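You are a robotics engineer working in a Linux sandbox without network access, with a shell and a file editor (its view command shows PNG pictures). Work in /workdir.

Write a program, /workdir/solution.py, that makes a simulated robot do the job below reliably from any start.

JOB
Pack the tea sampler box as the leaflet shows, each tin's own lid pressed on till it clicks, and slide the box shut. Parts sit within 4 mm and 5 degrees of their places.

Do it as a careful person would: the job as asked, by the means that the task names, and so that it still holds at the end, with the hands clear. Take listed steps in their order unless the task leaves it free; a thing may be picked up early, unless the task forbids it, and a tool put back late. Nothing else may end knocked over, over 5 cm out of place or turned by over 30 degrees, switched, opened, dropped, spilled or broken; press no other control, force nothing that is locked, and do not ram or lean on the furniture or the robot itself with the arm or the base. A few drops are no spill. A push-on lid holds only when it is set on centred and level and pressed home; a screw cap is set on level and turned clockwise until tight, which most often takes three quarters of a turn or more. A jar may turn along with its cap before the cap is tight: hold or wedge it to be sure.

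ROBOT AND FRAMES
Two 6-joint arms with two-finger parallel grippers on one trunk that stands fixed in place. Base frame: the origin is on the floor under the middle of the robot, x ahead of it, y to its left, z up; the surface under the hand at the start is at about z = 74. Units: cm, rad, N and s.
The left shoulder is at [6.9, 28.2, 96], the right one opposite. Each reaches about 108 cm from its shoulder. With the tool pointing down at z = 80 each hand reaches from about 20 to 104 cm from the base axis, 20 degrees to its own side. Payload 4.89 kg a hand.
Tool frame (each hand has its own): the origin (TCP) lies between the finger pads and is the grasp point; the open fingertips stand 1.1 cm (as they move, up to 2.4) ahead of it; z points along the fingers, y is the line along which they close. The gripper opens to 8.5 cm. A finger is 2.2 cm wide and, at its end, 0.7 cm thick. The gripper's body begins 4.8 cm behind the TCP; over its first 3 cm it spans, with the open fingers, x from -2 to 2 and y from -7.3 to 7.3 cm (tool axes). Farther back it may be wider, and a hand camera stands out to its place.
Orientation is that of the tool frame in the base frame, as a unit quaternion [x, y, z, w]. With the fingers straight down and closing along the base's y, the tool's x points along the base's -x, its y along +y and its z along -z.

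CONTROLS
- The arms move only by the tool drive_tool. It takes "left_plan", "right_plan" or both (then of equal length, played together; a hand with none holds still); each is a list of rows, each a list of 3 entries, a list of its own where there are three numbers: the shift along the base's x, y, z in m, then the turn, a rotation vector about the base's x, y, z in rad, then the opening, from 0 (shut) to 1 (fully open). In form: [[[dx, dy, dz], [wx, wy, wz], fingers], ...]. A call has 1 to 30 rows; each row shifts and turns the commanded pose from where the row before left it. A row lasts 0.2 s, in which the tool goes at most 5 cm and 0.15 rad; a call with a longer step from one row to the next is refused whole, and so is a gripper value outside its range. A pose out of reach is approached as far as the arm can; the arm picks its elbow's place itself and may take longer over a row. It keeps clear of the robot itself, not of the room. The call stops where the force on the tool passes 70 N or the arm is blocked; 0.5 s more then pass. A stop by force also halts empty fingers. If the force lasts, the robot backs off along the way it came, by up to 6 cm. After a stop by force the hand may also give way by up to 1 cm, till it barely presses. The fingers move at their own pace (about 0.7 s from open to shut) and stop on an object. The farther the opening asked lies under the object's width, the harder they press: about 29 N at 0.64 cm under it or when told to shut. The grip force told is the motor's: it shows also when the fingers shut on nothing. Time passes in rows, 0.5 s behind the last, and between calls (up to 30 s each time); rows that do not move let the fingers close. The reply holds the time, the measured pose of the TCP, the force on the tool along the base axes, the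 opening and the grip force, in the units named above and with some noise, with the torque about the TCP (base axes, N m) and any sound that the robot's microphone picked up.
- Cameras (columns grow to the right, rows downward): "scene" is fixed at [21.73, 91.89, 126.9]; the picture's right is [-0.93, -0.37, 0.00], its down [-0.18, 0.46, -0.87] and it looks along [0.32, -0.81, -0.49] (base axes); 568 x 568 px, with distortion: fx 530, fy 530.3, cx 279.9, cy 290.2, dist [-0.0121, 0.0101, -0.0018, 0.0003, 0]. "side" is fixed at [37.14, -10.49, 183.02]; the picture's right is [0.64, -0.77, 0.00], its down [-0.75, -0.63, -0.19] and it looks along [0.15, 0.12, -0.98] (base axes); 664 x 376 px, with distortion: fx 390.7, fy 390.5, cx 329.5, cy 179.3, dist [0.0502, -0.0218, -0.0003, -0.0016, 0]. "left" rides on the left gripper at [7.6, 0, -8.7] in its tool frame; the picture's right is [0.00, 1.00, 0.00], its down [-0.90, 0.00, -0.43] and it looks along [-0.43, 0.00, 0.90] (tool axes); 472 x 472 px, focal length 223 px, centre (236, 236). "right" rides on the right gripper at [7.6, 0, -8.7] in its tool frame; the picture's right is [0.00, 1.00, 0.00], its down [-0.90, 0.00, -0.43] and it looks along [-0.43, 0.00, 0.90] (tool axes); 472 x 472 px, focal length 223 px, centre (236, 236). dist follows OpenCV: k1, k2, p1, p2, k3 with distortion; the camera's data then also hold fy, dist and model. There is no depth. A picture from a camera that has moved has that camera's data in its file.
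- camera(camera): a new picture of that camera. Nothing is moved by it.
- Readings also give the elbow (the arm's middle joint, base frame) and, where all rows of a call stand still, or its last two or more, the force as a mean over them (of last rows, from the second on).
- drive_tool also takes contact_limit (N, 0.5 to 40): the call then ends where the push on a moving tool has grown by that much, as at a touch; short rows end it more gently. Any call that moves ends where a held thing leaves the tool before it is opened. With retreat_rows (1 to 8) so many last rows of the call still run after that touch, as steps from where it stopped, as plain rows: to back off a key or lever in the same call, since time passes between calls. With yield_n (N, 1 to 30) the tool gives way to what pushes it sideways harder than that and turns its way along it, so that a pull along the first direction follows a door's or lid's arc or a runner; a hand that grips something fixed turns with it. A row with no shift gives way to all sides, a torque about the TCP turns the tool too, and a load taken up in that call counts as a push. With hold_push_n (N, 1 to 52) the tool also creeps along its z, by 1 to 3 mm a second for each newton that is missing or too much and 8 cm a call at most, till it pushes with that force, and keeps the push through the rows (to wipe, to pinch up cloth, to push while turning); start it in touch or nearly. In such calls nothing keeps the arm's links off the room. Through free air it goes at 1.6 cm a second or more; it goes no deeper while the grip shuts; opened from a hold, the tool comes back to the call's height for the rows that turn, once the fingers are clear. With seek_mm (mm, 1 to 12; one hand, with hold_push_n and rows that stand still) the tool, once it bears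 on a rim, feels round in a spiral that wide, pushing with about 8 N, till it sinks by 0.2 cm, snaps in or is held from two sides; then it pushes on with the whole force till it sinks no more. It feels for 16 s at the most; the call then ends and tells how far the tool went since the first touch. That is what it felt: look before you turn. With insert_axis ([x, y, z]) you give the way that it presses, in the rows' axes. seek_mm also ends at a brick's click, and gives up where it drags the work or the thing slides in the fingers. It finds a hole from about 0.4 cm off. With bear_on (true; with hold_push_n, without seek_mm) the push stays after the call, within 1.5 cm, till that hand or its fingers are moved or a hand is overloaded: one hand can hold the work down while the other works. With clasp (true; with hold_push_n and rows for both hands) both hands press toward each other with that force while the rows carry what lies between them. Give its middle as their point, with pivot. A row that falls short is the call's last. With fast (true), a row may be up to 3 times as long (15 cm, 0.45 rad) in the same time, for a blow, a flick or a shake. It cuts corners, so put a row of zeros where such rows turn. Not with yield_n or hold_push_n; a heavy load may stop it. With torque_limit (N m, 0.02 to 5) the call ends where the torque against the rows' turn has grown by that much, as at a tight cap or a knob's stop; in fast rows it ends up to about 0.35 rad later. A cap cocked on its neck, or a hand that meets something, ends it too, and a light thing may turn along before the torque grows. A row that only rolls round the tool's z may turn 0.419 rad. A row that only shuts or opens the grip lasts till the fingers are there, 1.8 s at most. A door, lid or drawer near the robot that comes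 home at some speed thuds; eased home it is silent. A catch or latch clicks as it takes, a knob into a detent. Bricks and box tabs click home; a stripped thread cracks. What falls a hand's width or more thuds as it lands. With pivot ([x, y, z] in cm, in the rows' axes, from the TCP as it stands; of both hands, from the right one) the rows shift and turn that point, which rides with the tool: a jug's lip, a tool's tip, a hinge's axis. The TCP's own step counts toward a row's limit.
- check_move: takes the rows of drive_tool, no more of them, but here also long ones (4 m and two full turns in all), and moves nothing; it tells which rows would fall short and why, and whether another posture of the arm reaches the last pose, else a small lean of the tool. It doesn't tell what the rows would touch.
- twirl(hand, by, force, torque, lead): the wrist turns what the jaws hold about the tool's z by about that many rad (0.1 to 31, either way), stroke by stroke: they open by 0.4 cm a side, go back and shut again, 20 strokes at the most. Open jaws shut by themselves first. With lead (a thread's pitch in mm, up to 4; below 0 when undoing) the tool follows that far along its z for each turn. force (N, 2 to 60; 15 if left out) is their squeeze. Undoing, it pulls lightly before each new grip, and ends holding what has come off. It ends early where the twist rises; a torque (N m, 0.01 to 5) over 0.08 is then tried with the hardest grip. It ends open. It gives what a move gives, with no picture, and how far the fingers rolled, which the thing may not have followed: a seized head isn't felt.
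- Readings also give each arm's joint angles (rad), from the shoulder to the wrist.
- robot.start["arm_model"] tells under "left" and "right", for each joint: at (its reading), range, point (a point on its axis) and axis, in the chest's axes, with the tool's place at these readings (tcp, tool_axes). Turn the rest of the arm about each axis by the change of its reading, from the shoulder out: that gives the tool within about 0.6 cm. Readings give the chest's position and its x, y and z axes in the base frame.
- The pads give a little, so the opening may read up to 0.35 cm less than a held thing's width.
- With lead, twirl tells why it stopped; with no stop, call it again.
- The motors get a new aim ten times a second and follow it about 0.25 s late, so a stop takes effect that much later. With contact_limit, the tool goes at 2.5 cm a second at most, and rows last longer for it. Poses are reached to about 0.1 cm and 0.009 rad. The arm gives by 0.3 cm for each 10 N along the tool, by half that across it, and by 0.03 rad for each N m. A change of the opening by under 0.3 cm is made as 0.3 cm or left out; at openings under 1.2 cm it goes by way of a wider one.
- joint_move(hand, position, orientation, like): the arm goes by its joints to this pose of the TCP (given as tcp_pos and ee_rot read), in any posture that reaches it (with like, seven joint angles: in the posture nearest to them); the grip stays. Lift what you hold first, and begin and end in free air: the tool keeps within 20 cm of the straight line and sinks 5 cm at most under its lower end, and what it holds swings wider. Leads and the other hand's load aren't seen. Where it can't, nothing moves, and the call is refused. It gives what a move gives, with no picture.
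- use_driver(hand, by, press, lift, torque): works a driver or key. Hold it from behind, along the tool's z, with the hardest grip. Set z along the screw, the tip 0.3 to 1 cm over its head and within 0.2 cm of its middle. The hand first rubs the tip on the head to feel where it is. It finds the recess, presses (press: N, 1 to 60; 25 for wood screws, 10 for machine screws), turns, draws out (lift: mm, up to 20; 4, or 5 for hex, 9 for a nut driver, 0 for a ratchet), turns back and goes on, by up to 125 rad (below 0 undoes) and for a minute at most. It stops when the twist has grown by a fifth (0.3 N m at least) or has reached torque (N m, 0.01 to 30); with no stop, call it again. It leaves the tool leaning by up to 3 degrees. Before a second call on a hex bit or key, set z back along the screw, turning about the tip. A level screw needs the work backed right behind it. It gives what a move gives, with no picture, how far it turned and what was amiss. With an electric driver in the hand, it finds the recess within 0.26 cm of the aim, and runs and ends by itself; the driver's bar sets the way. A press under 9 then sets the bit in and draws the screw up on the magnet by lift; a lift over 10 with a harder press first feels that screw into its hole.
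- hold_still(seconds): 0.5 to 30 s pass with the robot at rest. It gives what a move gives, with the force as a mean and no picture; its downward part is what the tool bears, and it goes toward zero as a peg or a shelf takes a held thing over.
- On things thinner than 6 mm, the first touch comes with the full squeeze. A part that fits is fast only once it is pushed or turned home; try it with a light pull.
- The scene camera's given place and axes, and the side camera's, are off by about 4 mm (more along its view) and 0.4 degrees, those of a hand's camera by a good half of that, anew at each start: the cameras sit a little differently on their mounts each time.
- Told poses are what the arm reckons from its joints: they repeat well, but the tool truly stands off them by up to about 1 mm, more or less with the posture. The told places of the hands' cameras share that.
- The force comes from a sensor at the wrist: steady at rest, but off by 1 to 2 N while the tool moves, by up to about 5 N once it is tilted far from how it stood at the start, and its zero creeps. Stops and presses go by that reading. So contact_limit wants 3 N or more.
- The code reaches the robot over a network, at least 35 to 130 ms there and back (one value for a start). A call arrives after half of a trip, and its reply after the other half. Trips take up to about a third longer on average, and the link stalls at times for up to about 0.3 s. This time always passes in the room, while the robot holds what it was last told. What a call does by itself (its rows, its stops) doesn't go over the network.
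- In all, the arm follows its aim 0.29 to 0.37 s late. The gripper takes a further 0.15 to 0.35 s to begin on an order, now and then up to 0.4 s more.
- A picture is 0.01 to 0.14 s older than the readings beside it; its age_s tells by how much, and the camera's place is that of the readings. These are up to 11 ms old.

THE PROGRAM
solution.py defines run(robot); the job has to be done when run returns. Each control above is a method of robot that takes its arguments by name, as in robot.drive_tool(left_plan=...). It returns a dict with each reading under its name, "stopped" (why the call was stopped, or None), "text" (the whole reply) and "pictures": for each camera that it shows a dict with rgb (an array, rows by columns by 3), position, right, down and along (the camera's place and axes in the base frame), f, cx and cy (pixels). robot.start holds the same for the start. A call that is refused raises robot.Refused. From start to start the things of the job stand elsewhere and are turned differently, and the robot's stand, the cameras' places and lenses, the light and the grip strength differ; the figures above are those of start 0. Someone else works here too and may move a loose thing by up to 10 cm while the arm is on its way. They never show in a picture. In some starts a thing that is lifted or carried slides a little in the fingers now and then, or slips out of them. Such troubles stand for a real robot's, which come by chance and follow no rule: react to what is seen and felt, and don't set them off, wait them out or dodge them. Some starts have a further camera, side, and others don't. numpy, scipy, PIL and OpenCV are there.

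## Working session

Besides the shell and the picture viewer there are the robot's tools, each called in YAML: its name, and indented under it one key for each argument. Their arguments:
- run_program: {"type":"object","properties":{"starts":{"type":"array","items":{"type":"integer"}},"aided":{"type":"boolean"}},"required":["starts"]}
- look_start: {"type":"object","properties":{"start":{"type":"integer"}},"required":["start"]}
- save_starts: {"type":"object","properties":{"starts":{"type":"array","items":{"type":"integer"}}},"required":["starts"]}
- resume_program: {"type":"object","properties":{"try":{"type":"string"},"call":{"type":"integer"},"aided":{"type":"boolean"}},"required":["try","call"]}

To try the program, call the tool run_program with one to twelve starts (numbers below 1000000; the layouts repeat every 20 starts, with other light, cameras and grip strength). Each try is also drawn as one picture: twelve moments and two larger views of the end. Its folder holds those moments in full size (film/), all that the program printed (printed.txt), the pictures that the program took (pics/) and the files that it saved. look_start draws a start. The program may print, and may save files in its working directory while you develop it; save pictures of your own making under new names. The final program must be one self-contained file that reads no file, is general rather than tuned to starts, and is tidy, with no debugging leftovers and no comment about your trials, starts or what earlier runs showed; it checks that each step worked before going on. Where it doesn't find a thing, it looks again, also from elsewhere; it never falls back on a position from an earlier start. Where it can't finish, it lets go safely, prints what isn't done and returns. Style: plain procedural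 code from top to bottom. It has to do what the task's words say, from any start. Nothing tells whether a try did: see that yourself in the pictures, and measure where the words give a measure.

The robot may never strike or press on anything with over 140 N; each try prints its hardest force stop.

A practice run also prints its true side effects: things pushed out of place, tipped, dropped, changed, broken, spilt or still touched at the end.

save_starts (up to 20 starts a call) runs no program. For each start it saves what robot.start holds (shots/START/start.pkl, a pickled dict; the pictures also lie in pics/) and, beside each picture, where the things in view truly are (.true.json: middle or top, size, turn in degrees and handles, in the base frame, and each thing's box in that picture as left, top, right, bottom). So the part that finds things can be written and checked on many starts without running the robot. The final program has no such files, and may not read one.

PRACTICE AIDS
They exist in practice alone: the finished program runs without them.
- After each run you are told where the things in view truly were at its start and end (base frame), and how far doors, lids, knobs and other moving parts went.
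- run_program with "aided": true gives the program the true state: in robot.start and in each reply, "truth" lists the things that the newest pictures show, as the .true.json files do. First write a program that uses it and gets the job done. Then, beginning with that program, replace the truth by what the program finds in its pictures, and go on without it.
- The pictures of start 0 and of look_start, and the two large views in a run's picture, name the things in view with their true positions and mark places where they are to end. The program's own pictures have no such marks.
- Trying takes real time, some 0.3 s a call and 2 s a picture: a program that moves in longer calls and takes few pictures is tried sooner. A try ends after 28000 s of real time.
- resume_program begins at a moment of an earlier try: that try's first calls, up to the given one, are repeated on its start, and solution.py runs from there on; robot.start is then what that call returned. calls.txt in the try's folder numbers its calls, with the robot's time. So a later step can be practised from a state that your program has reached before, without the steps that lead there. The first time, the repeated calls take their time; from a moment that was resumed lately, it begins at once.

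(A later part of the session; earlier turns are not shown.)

```bash
cd /workdir; cat src/f_grip.py
```

```text
# ---------------------------------------------------------------- picking up

def strain(hand, tool):
    """Grows as the wrist and the arm come near to their limits and as the tool leans."""
    angle, spare = posture(hand, tool)
    return max(0.0, abs(angle) - 145) / 10 + abs(angle) / 2000 + max(0.0, 10 - spare) / 4 + tilt_of(tool @ DOWN) / 100


def tried_before(job, hand, tool):
    """Grows with each grasp that this hand has missed at that place, the more the more alike it was."""
    steps = [twist(missed, tool) for missed in job.misses[hand]]
    return sum(0.5 + (np.linalg.norm(step[3:]) < 0.4) for step in steps if np.linalg.norm(step[:3]) < 3.0)


def ease_of(job, hand, name, tool, width, clearance):
    """How easily the hand takes a part of this width at this pose, and the opening to come with. None if it can't."""
    others, own = things(job, name), [(job.loose[name], PARTS[name].seen)]
    shut = apply(tool, hand_shape(width).edges[:, :3])
    if (tilt_of(tool @ DOWN) > 50 or not within_reach(hand, tool) or shut[:, 2].min() < job.table[hand] + 0.03
            or gap(shut, others, 0.1) < clearance):
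        return None
    choices, trouble = [], strain(hand, tool) + tried_before(job, hand, tool)
    for wide in (width + 1.5, width + 1.0, width + 0.5):
        points = apply(tool, hand_shape(wide).edges[:, :3])
        room, play_room = gap(points - 0.3 * tool[:3, 2], others, 1.5), gap(points, own, 1.0)
        if play_room > 0.1 and room > clearance:
            choices.append((min(room, play_room) + 0.3 * room - trouble, wide))
        if room > play_room > 0.5:
            break
    return max(choices, default=None)


def best_seat(job, hand, name, hold):
    """The seat that is easiest to reach with this hold, and what it costs."""
    def cost(seat):
        tool = job.box @ seat @ hold
        room = leaflet_gap(job, apply(tool, hand_shape(FULL_OPENING).edges[::3, :3]))
        return strain(hand, tool) + max(0.0, 1.5 - room) + 100 * (not within_reach(hand, tool))

    seat = min(PARTS[name].seats, key=cost)
    return seat, cost(seat) + 2.0 * (hold[2, 3] - PARTS[name].holds[0][2, 3])


def choose_hold(job, name, clearance):
    """The easiest way to take a part so that it can be put in: the hand, the part's spin, the hold and the opening."""
    part, choices = PARTS[name], []
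    place = job.box @ frame(30.0) if part.kind == "lid" else job.loose[name]
    for hand, hold in product(HANDS, part.holds):
        cost = best_seat(job, hand, name, hold)[1] + hand_cost(job, hand, place)
        for spin in part.spins if cost < 100 else ():
            tool = job.loose[name] @ frame(yaw=spin) @ hold
            ease = ease_of(job, hand, name, tool, part.width, clearance)
            if ease and tried_before(job, hand, tool) < 2.0:
                choices.append((ease[0] - cost, hand, frame(yaw=spin), hold, ease[1]))
    return max(choices, key=itemgetter(0))[1:] if choices else None


def spot(job, hand, name, level):
    """Measures a part that stands at this level, close to where it was seen last."""
    view, part, pose = take(job, hand), PARTS[name], job.loose[name]
    pose = frame(*pose[:2, 3], job.table[hand] + level, yaw_of(pose))
    offsets = [frame(x, y) for x, y in ((0.4, 0), (-0.4, 0), (0, 0.4), (0, -0.4))] + [frame(yaw=180)] * (part.kind == "long")
    pose, support = fit_widely(job, [view], part.seen, pose, [0.5, 0.5, 0, 0, 0, 0.05 * (name not in COLOURS)], offsets,
                               [(job.box, FILLED_BOX)])
    if support < 0.6:
        raise Trouble(f"the {name} is not where it was")
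    turned = abs(wrap(yaw_of(pose) - yaw_of(job.loose[name]))) > 90
    job.loose[name] = pose
    return turned


def grasp(job, hand, name, hold, width):
    """Closes the fingers on a part, coming in along them. The pads centre it and turn it flat against themselves."""
    goal = job.loose[name] @ hold
    job.misses[hand].append(goal)
    if not feel(job, hand, backed(goal, 2.0), limit=6.0, step=0.5):
        settle(job, hand, backed(goal, 2.0), 0.08)
        feel(job, hand, goal, limit=5.0)
    x, _, z, _, pitch, _ = twist(tool_pose(job, hand), goal)
    if np.hypot(x, z) < 0.3:
        wide, found = job.fingers[hand], set_fingers(job, hand, width - 0.8)
        if abs(found - width + 0.05) < 0.3 and found > 0.4 * width:
            del job.loose[name], job.misses[hand][-1]
            job.grips[hand] = SimpleNamespace(name=name, hand=hand, width=found, pose=nudge([x, 0, z, 0, pitch, 0]) @ inverse(hold))
            return job.grips[hand]
        set_fingers(job, hand, wide)
    play(job, hand, route(job, hand, [backed(goal, 5.0)], 1.5))
    raise Trouble(f"the fingers missed the {name}")


def fetch(job, name):
    """Takes a part. Returns the grip if it can be put in from that, else None."""
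    for clearance in CLEARANCES:
        if choice := choose_hold(job, name, clearance):
            return fetch_upright(job, name, *choice)
        if ways := {hand: pinches for hand in HANDS if (pinches := pinches_on(job, hand, name, clearance))}:
            return fetch_askew(job, name, ways)
    raise Trouble(f"the fingers cannot get at the {name}")


def fetch_upright(job, name, hand, spin, hold, wide):
    part, pose = PARTS[name], job.loose[name]
    take_on(job, hand, pose)
    job.loose[name], job.fingers[hand], level = pose @ spin, wide, FLOOR * (name in DIVIDERS)
    travel(job, hand, backed(job.loose[name] @ hold, 6.0))
    if tilt_of(pose) < 4 and abs(pose[2, 3] - job.table[hand] - level) < 0.3 and not over_box(job, pose):
        if spot(job, hand, name, level):
            return fetch(job, name)
    grip = grasp(job, hand, name, hold, part.width)
    if name in DIVIDERS:
        feel(job, hand, backed(job.aim[hand], 1.6), limit=10.0)
    return grip


def pinches_on(job, hand, name, clearance):
    """All ways to take a part as it lies, the easiest first, as their ease, the hold, the width and the opening."""
    pose, found = job.loose[name], []
    for (point, axis, width), sign in product(PARTS[name].pinches, (1, -1)):
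        across = sign * pose[:3, :3] @ axis
        if abs(across[2]) < 0.75:
            down, upright = unit(across[2] * across - (0, 0, 1)), frame(*apply(pose, point))
            upright[:3, :3] = np.c_[np.cross(across, down), across, down]
            for swing, depth in product((0, -20, 20, -40, 40), (0.14, 0.4, 0.9)):
                tool = backed(upright @ frame(pitch=swing), tip_length(width) - depth)
                ease = ease_of(job, hand, name, tool, width, clearance)
                if ease:
                    found.append((ease[0] + depth, inverse(pose) @ tool, width, ease[1]))
    return sorted(found, key=lambda pinch: -pinch[0])


def free_spot(job, name, hands):
    """A place on the table with room around it, in easy reach of these hands."""
    others = [(pose, boxed(thing)) for pose, thing in things(job, name)]
    spots = np.array([(x, y, job.box[2, 3] + 1) for x in range(42, 90, 2) for y in range(-44, 45, 2)])
    spare = np.array([min(posture(hand, tool_at(x, y, z + 15))[1] for hand in hands) for x, y, z in spots])
    room = np.minimum(gaps(spots, others, 11.0), inland(job, spots) + 4)
    return spots[np.argmax(room - np.maximum(0.0, 14 - spare) / 2 - 0.02 * np.abs(spots[:, 1]))]


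def meeting_pose(giver, name, pinch, hold, point):
    """Where a part is passed on above a point: both tools lean alike, each from its own side, their cameras high."""
    across = SIDE[giver] * unit(hold[:3, 2] - pinch[:3, 2])
    up = 0.1 * (pinch[:3, 0] + hold[:3, 0]) - pinch[:3, 2] - hold[:3, 2]
    up, turn = unit(up - (up @ across) * across), np.eye(4)
    turn[:3, :3] = np.cross(across, up), across, up
    lean = max(tilt_of(turn @ tool @ DOWN) for tool in (pinch, hold))
    return frame(*point[:2], point[2] + CLEAR_HEIGHT + 2 + max(0.0, lean - 50) / 3) @ turn @ frame(*-PARTS[name].middle)


def plan_handover(job, giver, name, pinches):
    """The best pinch from which the other hand can take over, with that hand's hold, its spin and the meeting pose."""
    part, taker, point, plans = PARTS[name], OTHER[giver], free_spot(job, name, HANDS), []
    taking = hand_shape(part.width + 1.8)
    holds = [(hold, best_seat(job, taker, name, hold)[1]) for hold in part.holds if hold[2, 3] == part.holds[0][2, 3]]
    for pinch, (hold, cost), spin in product(pinches[:80], holds, part.spins):
        ease, first, width, _ = pinch
        second, giving = frame(yaw=spin) @ hold, hand_shape(width + 1.0)
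        if first[:3, 2] @ second[:3, 2] < 0.6:
            room = min(gap(apply(second, taking.edges[::2, :3]), [(first, giving)], 1.5),
                       gap(apply(first, giving.edges[::2, :3]), [(second, taking)], 1.5))
            if room > 0.3:
                meeting = meeting_pose(giver, name, first, second, point)
                strains = strain(giver, meeting @ first) + strain(taker, meeting @ second)
                plans.append((ease + room - cost - strains, pinch, hold, frame(yaw=spin), meeting))
    return max(plans, key=itemgetter(0))[1:] if plans else None


def fetch_askew(job, name, ways):
    """Takes a part as it lies. If it is turned over, it is passed to the other hand the right way round, and that
    hand's grip is returned; else it is set down where it can be taken better."""
    pose = job.loose[name]
    giver = take_on(job, max(ways, key=lambda hand: ways[hand][0][0] - hand_cost(job, hand, pose)), pose)
    taker, plan = OTHER[giver], tilt_of(pose) > 10 and plan_handover(job, giver, name, ways[giver])
    _, first, width, job.fingers[giver] = plan[0] if plan else ways[giver][0]
    travel(job, giver, backed(pose @ first, 6.0))
    given = grasp(job, giver, name, first, width)
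    feel(job, giver, backed(job.aim[giver], 1.5), limit=10.0)
    if not plan:
        free_hands(job)
        return None
    _, hold, spin, meeting = plan
    park(job, taker)
    travel(job, giver, meeting @ inverse(given.pose))
    job.loose[name], job.fingers[taker] = tool_pose(job, giver) @ given.pose @ spin, PARTS[name].width + 1.8
    travel(job, taker, backed(job.loose[name] @ hold, 8.0))
    grip = grasp(job, taker, name, hold, PARTS[name].width)
    job.grips[giver] = None
    let_go(job, giver, 1.0)
    move(job, giver, backed(job.aim[giver], 6.0))
    take_on(job, taker, meeting)
    return grip


def carry_aside(job, hand):
    """Brings what the hand holds to just above a free place on the table, turned so that it is easy to take again."""
    grip, tool = job.grips[hand], job.aim[hand]
    if tilt_of(tool @ DOWN) > 52:
        tool = tool_at(*tool[:3, 3], heading(tool))
    middle = apply(tool @ grip.pose, PARTS[grip.name].middle)
    place = frame(*free_spot(job, grip.name, [hand])[:2], job.table[hand] - apply(tool, bulk(job, hand))[:, 2].min())

    def cost(goal):
        job.loose[grip.name] = goal @ grip.pose
        room = gap(apply(goal @ grip.pose, PARTS[grip.name].whole.edges[:, :3]), things(job, grip.name), 1.5)
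        return strain(hand, goal) + (choose_hold(job, grip.name, CLEARANCES[0]) is None) - 2 * room

    goal = min((place @ frame(yaw=yaw) @ frame(*-middle[:2]) @ tool for yaw in range(0, 360, 30)), key=cost)
    del job.loose[grip.name]
    travel(job, take_on(job, hand, place), raised(goal, 2.0))


def free_hands(job):
    """Sets down what the hands hold."""
    for hand in HANDS:
        if job.grips[hand]:
            attempt(job, carry_aside, hand)
        if job.grips[hand]:
            feel(job, hand, raised(job.aim[hand], job.table[hand] - apply(job.aim[hand], bulk(job, hand))[:, 2].min()))
            let_go(job, hand, 1.0)
```

```bash
cd /workdir; cat src/g_steps.py src/h_run.py
```

```text
# ---------------------------------------------------------------- putting in

def tool_for(job, grip, x=0.0, y=0.0, height=0.0, yaw=0.0):
    """The tool's pose with the held part above its seat, shifted along the box's axes and turned."""
    return job.box @ frame(x, y, height) @ grip.seat @ frame(yaw=yaw) @ inverse(grip.pose)


def measure_grip(job, grip, view):
    """Notes how the part has slid between the pads, if it has. The fingers hide most of the scoop."""
    thing, believed = PARTS[grip.name].seen, view.tool @ grip.pose
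    slides = [inverse(grip.pose) @ frame(x, 0, z, pitch=pitch) @ grip.pose
              for x, z, pitch in product((0, -0.5, 0.5), (0, 0.5), (0, -7, 7))]
    pose, support = fit(job, [view], thing, believed, [0.3, 0.1, 0.3, 0.01, 0.04, 0.002], (5, 3, 1.5))
    if support < 0.8 and grip.name != "scoop":
        slid, better = fit_widely(job, [view], thing, believed, [0.3, 0.1, 0.3, 0.01, 0.06, 0.002], slides)
        if better < 0.45:
            raise Trouble(f"the {grip.name} is not held as it should be")
        pose = slid if better > support + 0.22 else pose
    x, _, z, _, pitch, _ = twist(believed, pose)
    if abs(x) < 0.3 and abs(z) < 0.33 and abs(pitch) * thing.blocks.max() < 0.4:
        pose = fit(job, [view], thing, believed, [0.2, 0, 0, 0, 0, 0], (4, 2.5, 1.5))[0]
    grip.pose = inverse(view.tool) @ pose


def check_kind(job, grip, view):
    """Makes sure by its colour that the held tin or cap is the one meant."""
    seen = tint(job, [view], view.tool @ grip.pose, TIN_HEIGHT - 0.5 if grip.name.endswith("tin") else CAP_HEIGHT)
    misses = {name: mismatch(name, *seen) for name in (grip.name, *job.loose) if name[-3:] == grip.name[-3:]}
    if seen[1] == 1.0 and misses[grip.name] > min(misses.values()) + 0.5:
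        raise Trouble(f"what the hand holds is not the {grip.name}")


def present(job, grip):
    """Carries the held part to above its seat and measures it and the box there. Returns whether the box was there."""
    grip.seat = best_seat(job, grip.hand, grip.name, inverse(grip.pose))[0]
    travel(job, grip.hand, tool_for(job, grip, height=CLEAR_HEIGHT - grip.seat[2, 3]))
    rest(job, grip.hand)
    view = take(job, grip.hand)
    measure_grip(job, grip, view)
    if grip.name in COLOURS:
        check_kind(job, grip, view)
    return refind_box(job, [view], [(view.tool @ grip.pose, PARTS[grip.name].seen)])


def lower(job, grip, aims, height, slack, limit=5.0):
    """Lowers the part to this height above its seat; where it catches, it tries the next of the aims."""
    hand = grip.hand
    for x, y in aims:
        level = tool_pose(job, hand)[2, 3] - tool_for(job, grip)[2, 3]
        if (x, y) != aims[0]:
            feel(job, hand, tool_for(job, grip, x, y, level + 0.25), step=0.2)
        if feel(job, hand, tool_for(job, grip, x, y, height), limit=limit, step=0.3) <= slack:
            return True
        play(job, hand, [raised(job.aim[hand], 0.25)])
    return False


def spiral(step, x=0.0, y=0.0):
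    return [(x, y)] + [(x + a, y + b) for a, b, _ in circle(step, 0, 8)[[0, 4, 2, 6, 1, 5, 3, 7], :3]]


def insert_long_divider(job, grip):
    """Its end passes the box's end wall at a distance, then goes down between the ribs."""
    hand = grip.hand
    settle(job, hand, tool_for(job, grip, 0.25, 0, 6.0), 0.08)
    if feel(job, hand, tool_for(job, grip, 0.25, 0, 3.4)):
        return False
    settle(job, hand, tool_for(job, grip, 0, 0, 3.3))
    return lower(job, grip, spiral(0.1), -0.3, 1.2, 6.0)


def insert_short_divider(job, grip):
    """It passes between the box's rims askew, then turns square and goes down into its slots."""
    hand = grip.hand
    settle(job, hand, tool_for(job, grip, 0, 0, 6.0, 18), 0.08)
    if feel(job, hand, tool_for(job, grip, 0, 0, 4.0, 18)) or feel(job, hand, tool_for(job, grip, 0, 0, 4.0), limit=6.0):
        return False
    settle(job, hand, tool_for(job, grip, 0, 0, 3.9))
    return lower(job, grip, spiral(0.1), -0.3, 1.2, 6.0)


def lowest(job, grip):
    """How near to its seat a tin or cap can be held before the fingertips meet the dividers."""
    tips = apply(tool_for(job, grip), (0, 0, tip_length(grip.width)))[2] - job.box[2, 3]
    return max(0.05, FLOOR + DIVIDER_HEIGHT + 0.15 - tips)


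def insert_tin(job, grip):
    settle(job, grip.hand, tool_for(job, grip, height=RIM - FLOOR + 0.5), 0.08)
    return lower(job, grip, spiral(0.2), lowest(job, grip), 0.8, 4.0)


def insert_cap(job, grip):
    """It passes the box's rim above the middle of its cell, then goes over the neck of its tin."""
    hand = grip.hand
    x, y = np.clip((job.packed[grip.name[:-3] + "tin"] - grip.seat)[:2, 3], -0.22, 0.22)
    settle(job, hand, tool_for(job, grip, x / 2, y / 2, RIM - CAP_SEAT + 0.4), 0.06)
    if feel(job, hand, tool_for(job, grip, x / 2, y / 2, 1.3), tool_for(job, grip, x, y, 1.15), step=0.3):
        return False
    return lower(job, grip, spiral(0.17, x, y), max(0.4, lowest(job, grip)), 0.15, 4.0)


def insert_scoop(job, grip):
    """It goes down a little off its seat, which leaves the finger beside the divider room to open."""
    settle(job, grip.hand, tool_for(job, grip, 0.14, 0.08, 6.0), 0.06)
    return lower(job, grip, [(0.14, 0.08), (0, 0.08), (0.14, 0.25), (0.14, -0.1)], 0.03, 0.8, 4.0)


def easier_tool(job, hand, tools):
    return min(tools, key=lambda tool: strain(hand, tool) - leaflet_gap(job, apply(tool, bulk(job, hand))))


def look_over(job, hand, name):
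    """Measures the part that was just put in, from two sides, and the open tins."""
    part, yaw = PARTS[name], heading(job.aim[hand])
    point = np.r_[apply(job.loose[name], part.middle)[:2], job.table[hand] + 4.5]
    tools = [viewpoint(point, 19 + 4 * (part.kind == "lid"), yaw + turn, 18) for turn in (0, 80, -80)]
    views = [look(job, hand, tool) for tool in (tools[0], easier_tool(job, hand, tools[1:]))]
    refind_box(job, views, [(job.loose[name], part.seen)])
    seat = min(part.seats, key=lambda seat: abs(twist(job.box @ seat, job.loose[name])[5]))
    covers, along = [(job.box, FILLED_BOX)], 0.3 * (name not in DIVIDERS)
    spread = [along, 0.3, 0.1, 0.01, 0.01, 0.03 * (name not in COLOURS)]
    offsets = [frame(along), frame(-along), frame(y=0.4), frame(y=-0.4), frame(z=0.5)]
    pose, support = fit_widely(job, views, part.seen, job.box @ seat, spread, offsets, covers)
    if support < 0.55:
        raise Trouble(f"the {name} is not seen in its place")
    job.loose[name] = pose
    for tin in job.packed:
        if tin.endswith("tin") and tin[:-3] + "cap" not in (name, *job.packed):
            pose, support = fit(job, views, TIN, job.box @ job.packed[tin], [0.3, 0.3, 0, 0, 0, 0], covers=covers)
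            if support > 0.85 and sum(len(edges_in_sight(job, view, TIN, pose, covers)) for view in views) > 50:
                job.packed[tin] = inverse(job.box) @ pose


def in_place(job, name):
    part, (sideways, height, tilt, yaw) = PARTS[name], TOLERANCES[PARTS[name].kind]
    offsets = [inverse(job.box @ seat) @ job.loose[name] for seat in part.seats]
    return any(np.hypot(*(apply(offset, part.middle) - part.middle)[:2]) < sideways and abs(offset[2, 3]) < height
               and tilt_of(offset) < tilt and abs(yaw_of(offset)) <= yaw for offset in offsets)


def press_cap(job, name):
    """Presses a cap with the shut fingers until it clicks, or lies so low that it must have clicked already."""
    hand = job.worker
    home = tool_at(*job.loose[name][:2, 3], job.table[hand] + CAP_SEAT + CAP_HEIGHT + tip_length(0), heading(job.aim[hand]))
    set_fingers(job, hand, 0.0)
    travel(job, hand, raised(home, 1.6))
    high = feel(job, hand, raised(home, -0.5), step=0.25) - 0.5
    job.clicked = False
    for limit in (35.0, 40.0) if -0.3 < high < 0.65 else ():
        feel(job, hand, raised(home, -1.8), limit=limit, step=0.2)
        if job.clicked:
            break
        play(job, hand, [raised(home, 0.4), raised(home, 0.8)])
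        high = feel(job, hand, raised(home, -0.5), step=0.15) - 0.5
    play(job, hand, route(job, hand, [raised(home, 5.0)], 1.5))
    if not job.clicked and not -0.3 < high < 0.07:
        raise Trouble(f"the {name} does not click on")


# ---------------------------------------------------------------- the sliding lid

def lid_at(box, nose, height=0.0, dip=0.0):
    """The lid's pose with its nose so far along the box and above the ledge, dipping by so many degrees."""
    return box @ frame(nose, 0, LEDGE + height, pitch=-dip) @ frame(LID_HALF)


def insert_lid(job, grip):
    """One hand slides the lid in, nose first; the other watches how it lies and then backs the box."""
    hand, helper = grip.hand, OTHER[grip.hand]

    def tool(*place):
        return lid_at(job.box, *place) @ inverse(grip.pose)

    travel(job, hand, tool(BOX_END + 1.0, CLEAR_HEIGHT - LEDGE))
    job.fingers[helper], mouth = FULL_OPENING, apply(job.box, (BOX_END, 0, RIM))
    sides = [viewpoint(mouth, 19, yaw_of(job.box) + turn, 25) for turn in (65, -65)]
    views = [look(job, helper, pose) for pose in (easier_tool(job, helper, sides), viewpoint(mouth, 19, yaw_of(job.box), 25))]
    held = tool_pose(job, hand) @ grip.pose
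    droops = [frame(11, pitch=pitch, roll=roll) @ frame(-11) for pitch in (0, -2, -4) for roll in (0, -5, 5)]
    lid, support = fit_widely(job, views, SLIDER, held, [0.15, 0.3, 0.3, 0.03, 0.03, 0.01], droops)
    if support < 0.55:
        raise Trouble("the sliding lid is not held as it should be")
    if not refind_box(job, views, [(lid, SLIDER)]):
        follow_box(job, helper)
        park(job, helper)
        return False
    grip.pose = inverse(tool_pose(job, hand)) @ lid

    job.fingers[helper] = 3.0
    stop = easier_tool(job, helper, [job.box @ tool_at(-BOX_END - 1.15, 0, 5.0, yaw) for yaw in (0, 180)])
    back = frame(*(job.box[:3, 0] * -1.2))
    travel(job, helper, raised(back @ stop, 2.0))
    feel(job, helper, back @ stop, stop, limit=3.0)

    settle(job, hand, tool(BOX_END + 0.6, 0.5, 1.0))
    entered = not (feel(job, hand, tool(11.25, 0.5, 1.0), tool(11.25, -0.1, 1.0), tool(9.5, -0.1, 1.0), limit=8.0, step=0.25)
                   or feel(job, hand, tool(7.0, 0.05), tool(-3.0, 0.05), limit=10.0, step=0.5))
    if entered:
        job.grips[hand] = None
        slack = (set_fingers(job, hand, grip.width + 1.2) - grip.width) / 2
        short = feel(job, hand, tool(LID_SEAT - LID_HALF - slack - 0.9, 0.05), limit=10.0, step=0.4) - 0.9
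        job.loose[grip.name] = job.box @ frame(short + LID_SEAT, 0, LEDGE)
        job.box = job.box @ frame(min(short, 0.0))
        play(job, hand, [frame(*(job.box[:3, 0] * slack)) @ job.aim[hand]])
    else:
        level = tool_pose(job, hand)[2, 3] - tool(0.0)[2, 3]
        play(job, hand, route(job, hand, [tool(BOX_END + 1.0, level)], 0.5))
    move(job, helper, back @ job.aim[helper], step=1.0)
    park(job, helper)
    return entered


def turn_for_lid(job):
    """By how much the box has to be turned for a hand to bring the lid to it past the leaflet."""
    def lid_room(turn):
        lid = lid_at(job.box @ frame(yaw=turn), BOX_END + 1.0)
        tools = [lid @ hold for hand, hold in product(HANDS, PARTS["sliding lid"].holds) if within_reach(hand, lid @ hold)]
        rooms = [leaflet_gap(job, apply(tool, hand_shape(2.0).edges[:, :3])) for tool in tools if tool[0, 3] > WORK_AREA[0] + 4]
        return min(max(rooms, default=0.0), leaflet_gap(job, apply(lid, SLIDER.edges[:, :3])))

    def swing_room(turn):
        others = [(pose, thing) for pose, thing in things(job) if pose is not job.box and not over_box(job, pose)]
        walls = rectangle(-BOX_END, BOX_END, 6.4, 0.2)[:, :3]
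        return gap(np.vstack([apply(job.box @ frame(yaw=part), walls) for part in np.linspace(0, turn, 12)]), others)

    if lid_room(0) > 0.6:
        return 0
    turns = [turn for turn in range(-130, 131, 5) if lid_room(turn) > 2.5]
    return min(turns, key=lambda turn: abs(turn) + 100 * max(0.0, 0.7 - swing_room(turn)), default=0)


def make_room_for_lid(job):
    """Where the lid could not get in, drags the box round its middle by the wall at its open end."""
    for _ in range(4):
        turn = turn_for_lid(job)
        if not turn:
            return
        hand, parts = hand_for(job, job.box @ frame(yaw=turn / 2) @ frame(30.0)), np.linspace(0, turn, abs(turn) // 2 + 2)
        hold = min((tool_at(BOX_END - 0.4, 0, 3.4 + tip_length(0.8), yaw) for yaw in (90, -90)),
                   key=lambda hold: max(strain(hand, job.box @ frame(yaw=part) @ hold) for part in parts))
        job.fingers[hand] = 2.0
        travel(job, hand, raised(job.box @ hold, 3.0))
        if feel(job, hand, job.box @ hold) < 0.5 and set_fingers(job, hand, 0.0) > 0.4:
            play(job, hand, [job.box @ frame(yaw=part) @ hold for part in parts], contact_limit=25.0)
            job.box = job.box @ frame(yaw=wrap(heading(job.aim[hand]) - heading(job.box @ hold)))
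        let_go(job, hand, 1.2)
        follow_box(job, hand)


# ---------------------------------------------------------------- the job

INSERTS = {"long": insert_long_divider, "short": insert_short_divider, "tin": insert_tin, "cap": insert_cap,
           "scoop": insert_scoop, "lid": insert_lid}


def put_in(job, grip):
    kind = PARTS[grip.name].kind
    for _ in range(4):
        if kind != "lid" and not present(job, grip):
            follow_box(job, grip.hand)
        elif INSERTS[kind](job, grip):
            let_go(job, grip.hand, RELEASES[kind])
            look_over(job, grip.hand, grip.name)
            return
    raise Trouble(f"the {grip.name} does not go in")


def pack(job, name):
    """Brings one part to its seat. If it slips, is moved or ends up askew, it is looked for and taken again."""
    for _ in range(12):
        if name in job.lost:
            relocate(job, name)
        try:
            if in_place(job, name):
                if PARTS[name].kind == "cap":
                    press_cap(job, name)
                job.packed[name] = inverse(job.box) @ job.loose.pop(name)
                return
            if grip := fetch(job, name):
                put_in(job, grip)
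        except Trouble as trouble:
            print(f"Trying again: {trouble}.")
            job.lost.add(name)
            attempt(job, free_hands)
    raise Trouble(f"cannot pack the {name}")


def attempt(job, step, *details):
    """Does a step whose failure must not end the job."""
    try:
        step(job, *details)
    except (Trouble, job.robot.Refused) as trouble:
        print(f"Going on although {trouble}.")


def begin(robot):
    job = SimpleNamespace(robot=robot, now=robot.start, clicked=False, box=None, rack=None, leaflet=None, ground=None, grey={},
                          table=dict.fromkeys(HANDS, 74.0), fingers=dict.fromkeys(HANDS, FULL_OPENING),
                          grips=dict.fromkeys(HANDS), worker=HANDS[1], misses={hand: [] for hand in HANDS},
                          loose=dict.fromkeys(ORDER), lost=set(ORDER), packed={})
    job.aim = {hand: tool_pose(job, hand) for hand in HANDS}
    job.told_mount = {hand: inverse(job.aim[hand]) @ camera_pose(robot.start["pictures"][hand]) for hand in HANDS}
    job.mount = dict(job.told_mount)
    return job


def run(robot):
    job = begin(robot)
    try:
        survey(job, [0.0, -6.0, 5.0])
        mark_out_table(job)
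        for hand in HANDS:
            calibrate(job, hand)
        for name in ORDER:
            if name in (ORDER[0], ORDER[-1]):
                make_room_for_lid(job)
            pack(job, name)
    except Exception as trouble:
        print(f"Giving up: {trouble}.")
        attempt(job, free_hands)
    for hand in HANDS:
        attempt(job, park, hand)
    missing = [name for name in ORDER if name not in job.packed]
    print("Not packed: " + ", ".join(missing) + "." if missing else "The box is packed and shut.")
```

```bash
cd /workdir; cat src/e_search.py
```

```text
# ---------------------------------------------------------------- finding things

def clear_at(job, view, at):
    """1 for the pixels (a 2-d array of them) that lie in the picture and clear of the fingers."""
    coarse = np.stack(np.meshgrid(*[np.arange(0, len(view.rgb), 4.0)] * 2), -1)
    rays = np.dstack([(coarse - view.centre) / view.f, np.ones(coarse.shape[:2])])
    clear = in_sight(job, view, apply(eye(job, view), 30 * rays.reshape(-1, 3))).reshape(coarse.shape[:2])
    return cv2.remap(np.uint8(clear), at[..., 0] / 4, at[..., 1] / 4, cv2.INTER_NEAREST)


def from_above(job, view, xs, ys, z):
    """The picture laid onto a level grid at height z, and where on it the view is clear."""
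    camera = eye(job, view)
    points = apply(inverse(camera), np.stack(np.broadcast_arrays(xs[:, None], ys[None, :], z), -1))
    at = pixels(view, points).astype(np.float32)
    blur = 0.4 * view.f * (xs[1] - xs[0]) / (camera[2, 3] - z)
    return sample(cv2.GaussianBlur(view.rgb, (0, 0), blur), at), clear_at(job, view, at)


def edge_map(job, views, xs, ys, z):
    """The edges at height z on which the views agree, as complex numbers with twice the edge's direction."""
    total, count = 0, 0
    for view in views:
        image, clear = from_above(job, view, xs, ys, z)
        along_x, along_y = np.gradient(image, axis=(0, 1))
        field = -((along_x + 1j * along_y) ** 2).sum(2)
        total, count = total + clear * field / (np.abs(field) + 60), count + clear
    return gaussian_filter(total / (count + 0.2), 1.0).astype(np.complex64)


def search(job, views, thing, area, count, turn=360.0):
    """The likeliest poses of a thing that stands on the table within an area (x0, x1, y0, y1), with their scores."""
    table = job.table[views[0].hand]
    edges = thing.edges[(np.abs(thing.edges[:, 5]) < 0.5) & (thing.edges[:, 2] > 0.2) & (thing.edges[:, 6] != THIN_LINE)]
    edges = edges[::1 + len(edges) // 120]
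    places, ways, levels = edges[:, 0] + 1j * edges[:, 1], edges[:, 3] + 1j * edges[:, 4], np.round(2 * edges[:, 2]) / 2
    pad = int(4 * np.abs(places).max()) + 2
    xs, ys = (np.arange(low - pad / 4, high + pad / 4, 0.25) for low, high in (area[:2], area[2:]))
    maps = {level: edge_map(job, views, xs, ys, table + edges[levels == level, 2].mean()) for level in set(levels)}
    yaws = np.linspace(0, turn, max(1, int(np.radians(turn) * pad / 3)), endpoint=False)
    scores = []
    for spin in np.exp(1j * np.radians(yaws)):
        cells = np.round(4 * np.c_[(spin * places).real, (spin * places).imag]).astype(int)
        scores.append(sum((maps[level][pad + i:i - pad:2, pad + j:j - pad:2] * np.complex64(np.conj(spin * way) ** 2)).real
                          for (i, j), way, level in zip(cells, ways, levels)) / len(edges))
    scores = np.array(scores)
    peaks = np.argwhere((scores == maximum_filter(scores, (7, 9, 9), mode=("wrap", "nearest", "nearest"))) & (scores > 0.05))
    peaks = sorted(peaks, key=lambda peak: -scores[tuple(peak)])[:count]
    return [(frame(xs[pad + 2 * i], ys[pad + 2 * j], table, yaws[k]), scores[k, i, j]) for k, i, j in peaks]


def best_fit(job, views, thing, area, turn=360.0):
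    """The pose of a thing within an area, and how sure it is (0 to 1)."""
    best = None, 0.0
    for pose, score in search(job, views, thing, area, 3, turn):
        pose, support = fit(job, views, thing, pose, [0.5, 0.5, 0, 0, 0, 0.05 * (turn > 0)])
        best = max(best, (pose, (score + support) / 2), key=itemgetter(1))
    return best


def around(pose, reach):
    x, y = pose[:2, 3]
    return x - reach, x + reach, y - reach, y + reach


def colours_at(job, view, points):
    points = points[in_sight(job, view, points)]
    return sample(view.rgb, pixels(view, apply(inverse(eye(job, view)), points))[None])[0] if len(points) else points


def tint(job, views, pose, z):
    """The colour on top of a round thing in the view with the least glare, and the share of it that glare leaves."""
    points = apply(pose, np.vstack([circle(radius, z, 12)[:, :3] for radius in (0.6, 1.0, 1.4)]))
    seen = [colours_at(job, view, points) / job.grey[view.hand] for view in views]
    colours = [np.median(colours, 0) for colours in seen if len(colours) > 0.6 * len(points)] or [np.ones(3)]
    colour = min(colours, key=min) + 0.03
    return np.log(colour[[0, 2]] / colour[1]), min(1.0, (0.62 / colour.min()) ** 2)


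def mismatch(name, colour, strength):
    """How far a colour is from that of the named tin or cap; another one's is about 1 away."""
    return np.linalg.norm(colour - strength * np.array(COLOURS[name])) / (0.25 if name.endswith("tin") else 0.9)


def over_box(job, pose):
    x, y, _ = np.abs(apply(inverse(job.box), pose[:3, 3]))
    return x < 12.5 and y < 7.5


def find_round_things(job, views, names):
    """Shares out the round things in the views among the named tins and caps."""
    spots = []
    for kind, thing, z in (("tin", TIN, TIN_HEIGHT - 0.5), ("cap", CAP, CAP_HEIGHT)):
        for pose, score in search(job, views, thing, WORK_AREA, 40, 0.0):
            if score > 0.33 and not over_box(job, pose):
                spot = next((spot for spot in spots if any(apart(pose, seen[0]) < 3.5 for seen in spot.values())), None)
                if spot is None:
                    spots.append(spot := {})
                spot.setdefault(kind, (pose, score, *tint(job, views, pose, z)))
    costs = np.zeros((len(names), len(spots) + len(names)))
    for row, name in enumerate(names):
        for column, spot in enumerate(spots):
            if name[-3:] in spot:
                _, score, colour, strength = spot[name[-3:]]
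                least = 0.25 if name.endswith("tin") else 0.42
                costs[row, column] = min(0.0, least - score + 0.4 * mismatch(name, colour, strength) ** 2)
    return {names[row]: spots[column][names[row][-3:]][0]
            for row, column in zip(*linear_sum_assignment(costs)) if costs[row, column] < 0}


def find_loose_things(job, views):
    """Updates the places of the loose parts that stand upright on the table or in the rack. Returns their names."""
    found = find_round_things(job, views, [name for name in job.loose if name in COLOURS])
    racked = [name for name in DIVIDERS if name in job.loose and (job.rack is None or name not in job.lost)]
    if racked:
        rack, sure = best_fit(job, views, rack_shape(racked), WORK_AREA if job.rack is None else around(job.rack, 12))
        if sure > 0.5:
            job.rack = rack
            found.update({name: rack @ rack_place(name) for name in racked})
    for name in {"scoop", "sliding lid"} & set(job.loose):
        pose, sure = best_fit(job, views, PARTS[name].seen, WORK_AREA)
        if sure > 0.5 and not over_box(job, pose):
            found[name] = pose
    job.loose.update(found)
    return set(found)


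def find_box(job, views, area):
    """Once parts hide the marks on its floor, the box's ends are told apart by how it stood before."""
    pose, sure = best_fit(job, views, EMPTY_BOX if job.box is None else FILLED_BOX, area)
    if sure > 0.5:
        turned = job.box is not None and abs(wrap(yaw_of(pose) - yaw_of(job.box))) > 90
        job.box = pose @ frame(yaw=180.0 * turned)
    return sure > 0.5


def find_leaflet(job, views):
    """It leans back behind the box. Its foot is found first, then its sides."""
    foot, sure = best_fit(job, views, LEAFLET, (job.box[0, 3], WORK_AREA[1], -45, 45))
    if sure > 0.5:
        foot = foot @ frame(yaw=180.0 * (foot[0, 0] < 0))
        job.leaflet = fit_widely(job, views, LEAFLET, foot, [0.5, 0.5, 0, 0, 0, 0.02], [frame(y=y) for y in range(-7, 8)])[0]


def overview(job, hand, shift):
    """Pictures of this hand's half of the table."""
    park(job, OTHER[hand])
    job.fingers[hand] = FULL_OPENING
    return [look(job, hand, tool_at(x + shift, SIDE[hand] * (y - shift), job.table[hand] + 35.0))
            for x, y in ((78, 24), (64, 33), (50, 20), (37, 32))]


def table_colour(job, views):
    points = np.array([(x, y, job.table[views[0].hand]) for x in range(45, 75, 2) for y in range(-35, 36, 2)])
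    return np.median(np.vstack([colours_at(job, view, points) for view in views]), 0)


def survey(job, shifts):
    """Finds the box, the leaflet and the loose parts, looking again from elsewhere while one is missing."""
    views = []
    for shift in shifts:
        for hand in HANDS:
            own = overview(job, hand, shift)
            if hand not in job.grey:
                calibrate_on_fingers(job, hand, own)
                job.grey[hand] = table_colour(job, own)
            views += own
        if not find_box(job, views, WORK_AREA):
            continue
        if job.leaflet is None:
            find_leaflet(job, views)
        job.lost = set(job.loose) - find_loose_things(job, views)
        if not job.lost:
            break
    if job.box is None:
        raise Trouble("cannot find the box")


def mark_out_table(job):
    points = [apply(pose, corners_of(thing)) for pose, thing in things(job) if pose is not job.leaflet]
    points += [] if job.leaflet is None else [apply(job.leaflet, LEAFLET.edges[:, :3])]
    job.ground = ConvexHull(np.vstack(points)[:, :2]).equations


def calibrate(job, hand):
    park(job, OTHER[hand])
    centre = apply(job.box, (0, 0, 3.0))
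    for turn in (0, 30):
        views = [look(job, hand, viewpoint(centre, height, yaw + turn)) for height, yaw in ((36, 0), (24, 80), (24, -80), (22, 0))]
        if find_box(job, views[:1], around(job.box, 12)) and calibrate_on_box(job, hand, views) > 0.7:
            return
        centre = apply(job.box, (0, 0, 3.0))
    raise Trouble("cannot measure the box")


def refind_box(job, views, covers=()):
    """Follows the small shifts of the box, as this hand reckons its place. Returns whether it is still there."""
    box = raised(job.box, job.table[views[0].hand] - job.box[2, 3])
    offsets = [frame(x, y) for x, y in ((0.6, 0), (-0.6, 0), (0, 0.6), (0, -0.6))]
    box, support = fit_widely(job, views, FILLED_BOX, box, [0.5, 0.5, 0, 0, 0, 0.03], offsets, covers)
    if support > 0.55:
        job.box = box
    return support > 0.55


def follow_box(job, hand):
    """Looks from higher up for the box when it has been moved."""
    views = [look(job, hand, viewpoint(apply(job.box, (0, 0, RIM)), height, heading(job.aim[hand]))) for height in (24, 32)]
    if not (find_box(job, views, around(job.box, 12)) and refind_box(job, views)):
        raise Trouble("the box is not where it was")


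# ---------------------------------------------------------------- finding a part that lies askew

VOXEL = 0.25


def paint_in(job, view, name):
    """How much each pixel has a colour of this part: a tin's or cap's paint or tea, or else light wood."""
    colours = view.rgb / job.grey[view.hand] + 0.03
    hues = np.log(colours[..., ::2] / colours[..., 1:2]) @ (1, 1j)

    def likeness(colour, spread):
        ratios = hues / complex(*colour)
        return np.float32(np.clip(1.3 * ratios.real, 0, 1) * np.exp(-(np.angle(ratios) / spread) ** 2))

    if name in COLOURS:
        return np.maximum(likeness(COLOURS[name], 0.5), likeness(COLOURS[name[:-3] + "cap"], 0.5))
    if name == "sliding lid":
        return likeness(DARK_WOOD, 0.6)
    return likeness(LIGHT_WOOD, 0.25) * np.float32(np.clip(5 * colours[..., 1] - 1, 0, 1))


def edge_field(job, views, corner, size, known):
    """For each cell of a block of space, a matrix M such that d M d tells how well the views agree on an edge along d,
    and how well they agree on the part's paint. Cells on known things are left empty, cells inside speak against edges."""
    points = corner + VOXEL * np.indices(size, np.float32).reshape(3, -1).T
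    field, paint, count = np.zeros((len(points), 3, 3), np.float32), 0.0, 0.5
    for view in views:
        camera = eye(job, view)
        local = apply(inverse(camera), points).astype(np.float32)
        at = pixels(view, local).astype(np.float32).reshape(size[0], -1, 2)
        along_y, along_x = np.gradient(cv2.GaussianBlur(view.rgb, (0, 0), 0.6), axis=(0, 1))
        doubled = ((along_x + 1j * along_y) ** 2).sum(2)
        doubled /= np.abs(doubled) + 30
        doubled = (sample(np.float32(doubled.real), at) + 1j * sample(np.float32(doubled.imag), at)).ravel()
        cos, sin, clear = np.cos(np.angle(doubled) / 2), np.sin(np.angle(doubled) / 2), clear_at(job, view, at).ravel()
        normal = unit(np.c_[cos, sin, -(cos * local[:, 0] + sin * local[:, 1]) / local[:, 2]])
        for sign, vectors in ((1, np.cross(normal, unit(local))), (-1, normal)):
            vectors = np.float32(vectors @ camera[:3, :3].T * np.sqrt(np.abs(doubled) * clear)[:, None])
            field += sign * vectors[:, :, None] * vectors[:, None, :]
        paint = paint + clear * sample(view.paint, at).ravel()
        count = count + clear
    field, paint = field / np.float32(np.maximum(count, 3))[:, None, None], paint / np.maximum(count, 3)
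    for (margin, value), (pose, thing) in product(((0.25, 0.0), (-0.15, -0.5)), known):
        local = apply(inverse(pose), points)
        near = np.flatnonzero(((local > corners_of(thing).min(0) - 0.3) & (local < corners_of(thing).max(0) + 0.3)).all(1))
        for block in thing.blocks:
            inside = near[((local[near] > block[0::2] - margin) & (local[near] < block[1::2] + margin)).all(1)]
            field[inside], paint[inside] = value * np.eye(3), 0.0
    return SimpleNamespace(corner=corner, edges=field.reshape(*size, 3, 3), paint=paint.reshape(size))


def pose_scores(field, edges, marks, turns, places):
    """How well the field bears out edges and marks of paint, for many poses at once. The upper ones count most."""
    scores = []
    for first in range(0, len(turns), 5000):
        turned = np.float32(turns[first:first + 5000].as_matrix()).transpose(0, 2, 1)
        points, ways = np.float32(np.vstack([edges[:, :3], marks[:, :3]])) @ turned, np.float32(edges[:, 3:6]) @ turned
        cells = np.round((points + places[first:first + 5000, None] - field.corner) / VOXEL).astype(int)
        inside = ((cells >= 0) & (cells < field.paint.shape)).all(2)
        on_edges, on_marks = np.split((cells * inside[..., None]).transpose(2, 0, 1), [len(edges)], axis=2)
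        values = np.hstack([np.einsum("pei,peij,pej->pe", ways, field.edges[tuple(on_edges)], ways),
                            (field.paint[tuple(on_marks)] - 0.3) * marks[:, 3]])
        scores.append((values * inside * np.clip(1 + points[..., 2] / 2, 0.2, 1.5) - (cells[..., 2] < -2)).mean(1))
    return np.concatenate(scores)


def spread_out(places, scores, size, each):
    """The indices of the best few in each cube of this size, the best first."""
    order = np.argsort(-scores)
    _, cubes = np.unique(np.floor(places[order] / size) @ (1e6, 1e3, 1), return_inverse=True)
    by_cube = np.argsort(cubes, kind="stable")
    ranks = np.arange(len(order)) - np.searchsorted(cubes[by_cube], cubes[by_cube])
    return order[np.sort(by_cube[ranks < each])]


def likely_poses(field, part, count):
    """Lays the part's edges at random onto the strongest edges in the field, then improves the best of those poses."""
    chance = np.random.default_rng(0)
    edges = part.whole.edges[chance.permutation(len(part.whole.edges))[:70]] - [*part.middle, 0, 0, 0, 0]
    marks = PAINT[part.kind] - [*part.middle, 0]
    cells = np.argwhere(((field.edges ** 2).sum((3, 4)) > 0.05) & (field.paint > 0))
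    if len(cells) < 30:
        return []
    strengths, ways = np.linalg.eigh(field.edges[tuple(cells.T)])
    promise = strengths[:, 2] * np.minimum(gaussian_filter(field.paint, 4)[tuple(cells.T)], 0.25)
    seeds = chance.choice(spread_out(cells, promise, 8, 40)[:2500], 200000)
    own, seen = edges[chance.integers(len(edges), size=len(seeds))], ways[seeds, :, 2]
    turns = (Rotation.from_rotvec(seen * chance.uniform(-np.pi, np.pi, (len(seeds), 1)))
             * Rotation.from_rotvec(np.pi * unit(own[:, 3:6] + seen * chance.choice((-1, 1), (len(seeds), 1)))))
    places = field.corner + VOXEL * cells[seeds] - turns.apply(own[:, :3])
    best = spread_out(places, pose_scores(field, edges, marks, turns, places), 1.0, 8)[:600]
    turns, places, size = turns[best], places[best], np.abs(edges[:, :3]).max()
    scores = pose_scores(field, edges, marks, turns, places)
    for scatter in np.linspace(0.3, 0.04, 150):
        tried_turns = Rotation.from_rotvec(chance.normal(0, scatter / size, places.shape)) * turns
        tried_places = places + chance.normal(0, 0.7 * scatter, places.shape)
        tried = pose_scores(field, edges, marks, tried_turns, tried_places)
        better = tried > scores
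        turns = Rotation.from_quat(np.where(better[:, None], tried_turns.as_quat(), turns.as_quat()))
        places[better], scores[better] = tried_places[better], tried[better]
    return [nudge(np.r_[places[index], turns[index].as_rotvec()]) for index in spread_out(places, scores, 1.0, 1)[:count]]


def paint_share(job, views, name, pose, covers):
    """How much of a part at this pose shows its colour where it should."""
    marks = PAINT[PARTS[name].kind]
    points, found = apply(pose, marks[marks[:, 3] > 0, :3]), [np.zeros(5)]
    for view in views:
        seen = in_sight(job, view, points, [(pose, PARTS[name].whole), *covers])
        found.append(sample(view.paint, pixels(view, apply(inverse(eye(job, view)), points))[None])[0][seen])
    return np.concatenate(found).mean()


def laid_flat(name, pose, level):
    """The nearest pose in which the part rests on a level surface, and which of its axes then points up."""
    part, up = PARTS[name], pose[2, :3]
    pose = pose @ frame(yaw=np.degrees(np.arctan2(up[1], up[0])) * (name in COLOURS))
    axis = np.abs(pose[2, :3]).argmax()
    upright, middle = pose[:3, axis] * np.sign(pose[2, axis]), apply(pose, part.middle)
    pose = nudge([0, 0, 0, *np.pi * unit(upright + (0, 0, 1))]) @ nudge([0, 0, 0, *np.pi * upright]) @ pose
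    shift = middle - apply(pose, part.middle)
    return frame(*shift[:2], level - apply(pose, corners_of(part.seen))[:, 2].min()) @ pose, np.eye(3)[axis]


def weigh(job, views, name, pose, known, up=None):
    """Fits a part near a pose, freely or as resting with its axis up. Returns how believable the result is, and its pose.
    It should show its edges and its paint, and neither hover nor reach into other things."""
    part, table = PARTS[name], job.table[views[0].hand]
    spread = [0.3, 0.3, 0.3, 0.1, 0.1, 0.1] if up is None else np.r_[0.3 - 0.27 * up, 0.003 + 0.1 * up]
    pose, support = fit(job, views, part.whole, pose, spread, (3, 2, 1.5), known)
    seen = np.mean([len(edges_in_sight(job, view, part.whole, pose, known)) for view in views]) / len(part.whole.edges)
    paint = paint_share(job, views, name, pose, known)
    points = apply(pose, np.vstack([part.whole.edges[:, :3], part.middle]))
    neighbour = gap(points, known)
    room = min(neighbour, points[:, 2].min() - table)
    sunk = np.mean(gaps(0.7 * points + 0.3 * points[-1], known) < 0.05)
    doubt = max(0.0, abs(room) - 0.3) / 2 + (up is None) * (0.02 + 0.06 * (neighbour > 0.4))
    doubt += 3 * max(0.0, 0.12 - paint) + max(0.0, sunk - 0.3)
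    return 2 * (support - 0.5) * seen + min(paint, 0.5) / 2 - doubt, pose


def find_askew(job, views, name, place):
    """How believable the best pose is for a part that lies anyhow near a place, and that pose."""
    part, table = PARTS[name], job.table[views[0].hand]
    known = [(pose, thing) for pose, thing in things(job, name) if apart(pose, place) < 36]
    for view in views:
        view.paint = paint_in(job, view, name)
    field = edge_field(job, views, np.array([place[0, 3] - 14, place[1, 3] - 14, table + 0.3]), (112, 112, 44), known)
    poses = [middle @ frame(*-part.middle) for middle in likely_poses(field, part, 20)]
    poses += [pose for pose, _ in search(job, views, part.seen, around(place, 12), 4, 360.0 * (name not in COLOURS))]
    poses += [job.box @ seat for seat in part.seats[:1] if over_box(job, place)]
    trials = [weigh(job, views, name, pose, known) for pose in poses]
    flips = [frame(*part.middle, pitch=pitch, roll=roll) @ frame(*-part.middle)
             for pitch in (0, 180) for roll in (0, 180)[:1 if name in COLOURS else 2]]
    for (_, pose), flip in product(sorted(trials, key=itemgetter(0))[-4:], flips):
        trials.append(weigh(job, views, name, pose @ flip, known))
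        pose, up = laid_flat(name, trials[-1][1], table + FLOOR * over_box(job, pose))
        trials.append(weigh(job, views, name, pose, known, up))
    return max(trials, key=itemgetter(0), default=(0.0, None))


def look_around(job, place):
    """Close views of a place from all sides, steep and slanting by turns."""
    hand = hand_for(job, place)
    point, job.fingers[hand] = (*place[:2, 3], job.table[hand] + 2), FULL_OPENING
    ahead = -wrist_angle(hand, tool_at(*point))
    tools = [viewpoint(point, height, ahead + turn, slant)
             for turn, (height, slant) in zip(np.linspace(-150, 150, 8), cycle([(23, 14), (19, 32)]))]
    return [look(job, hand, tool) for tool in tools if leaflet_gap(job, apply(tool, bulk(job, hand))) > 2]


def relocate(job, name):
    """Looks over the whole table, then closely wherever the part may be."""
    last = job.loose[name]
    survey(job, [0.0])
    grid = np.array(list(product(range(WORK_AREA[0] + 14, WORK_AREA[1], 18), range(WORK_AREA[2] + 12, WORK_AREA[3], 18))))
    places = [frame(x, y) for x, y in grid[inland(job, grid) > -12]]
    places.sort(key=lambda place: apart(place, job.box if last is None else last))
    best = 0.0, None
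    for count, place in enumerate([job.loose[name]] * (name not in job.lost) + [last] * (last is not None) + places):
        views = look_around(job, place)
        if len(views) >= 3:
            refind_box(job, views)
            best = max(best, find_askew(job, views, name, place), key=itemgetter(0))
        if best[0] > max(0.25, 0.36 - 0.04 * count):
            break
    if best[0] < 0.25:
        raise Trouble(f"cannot find the {name}")
    job.loose[name] = best[1]
    job.lost.discard(name)
```

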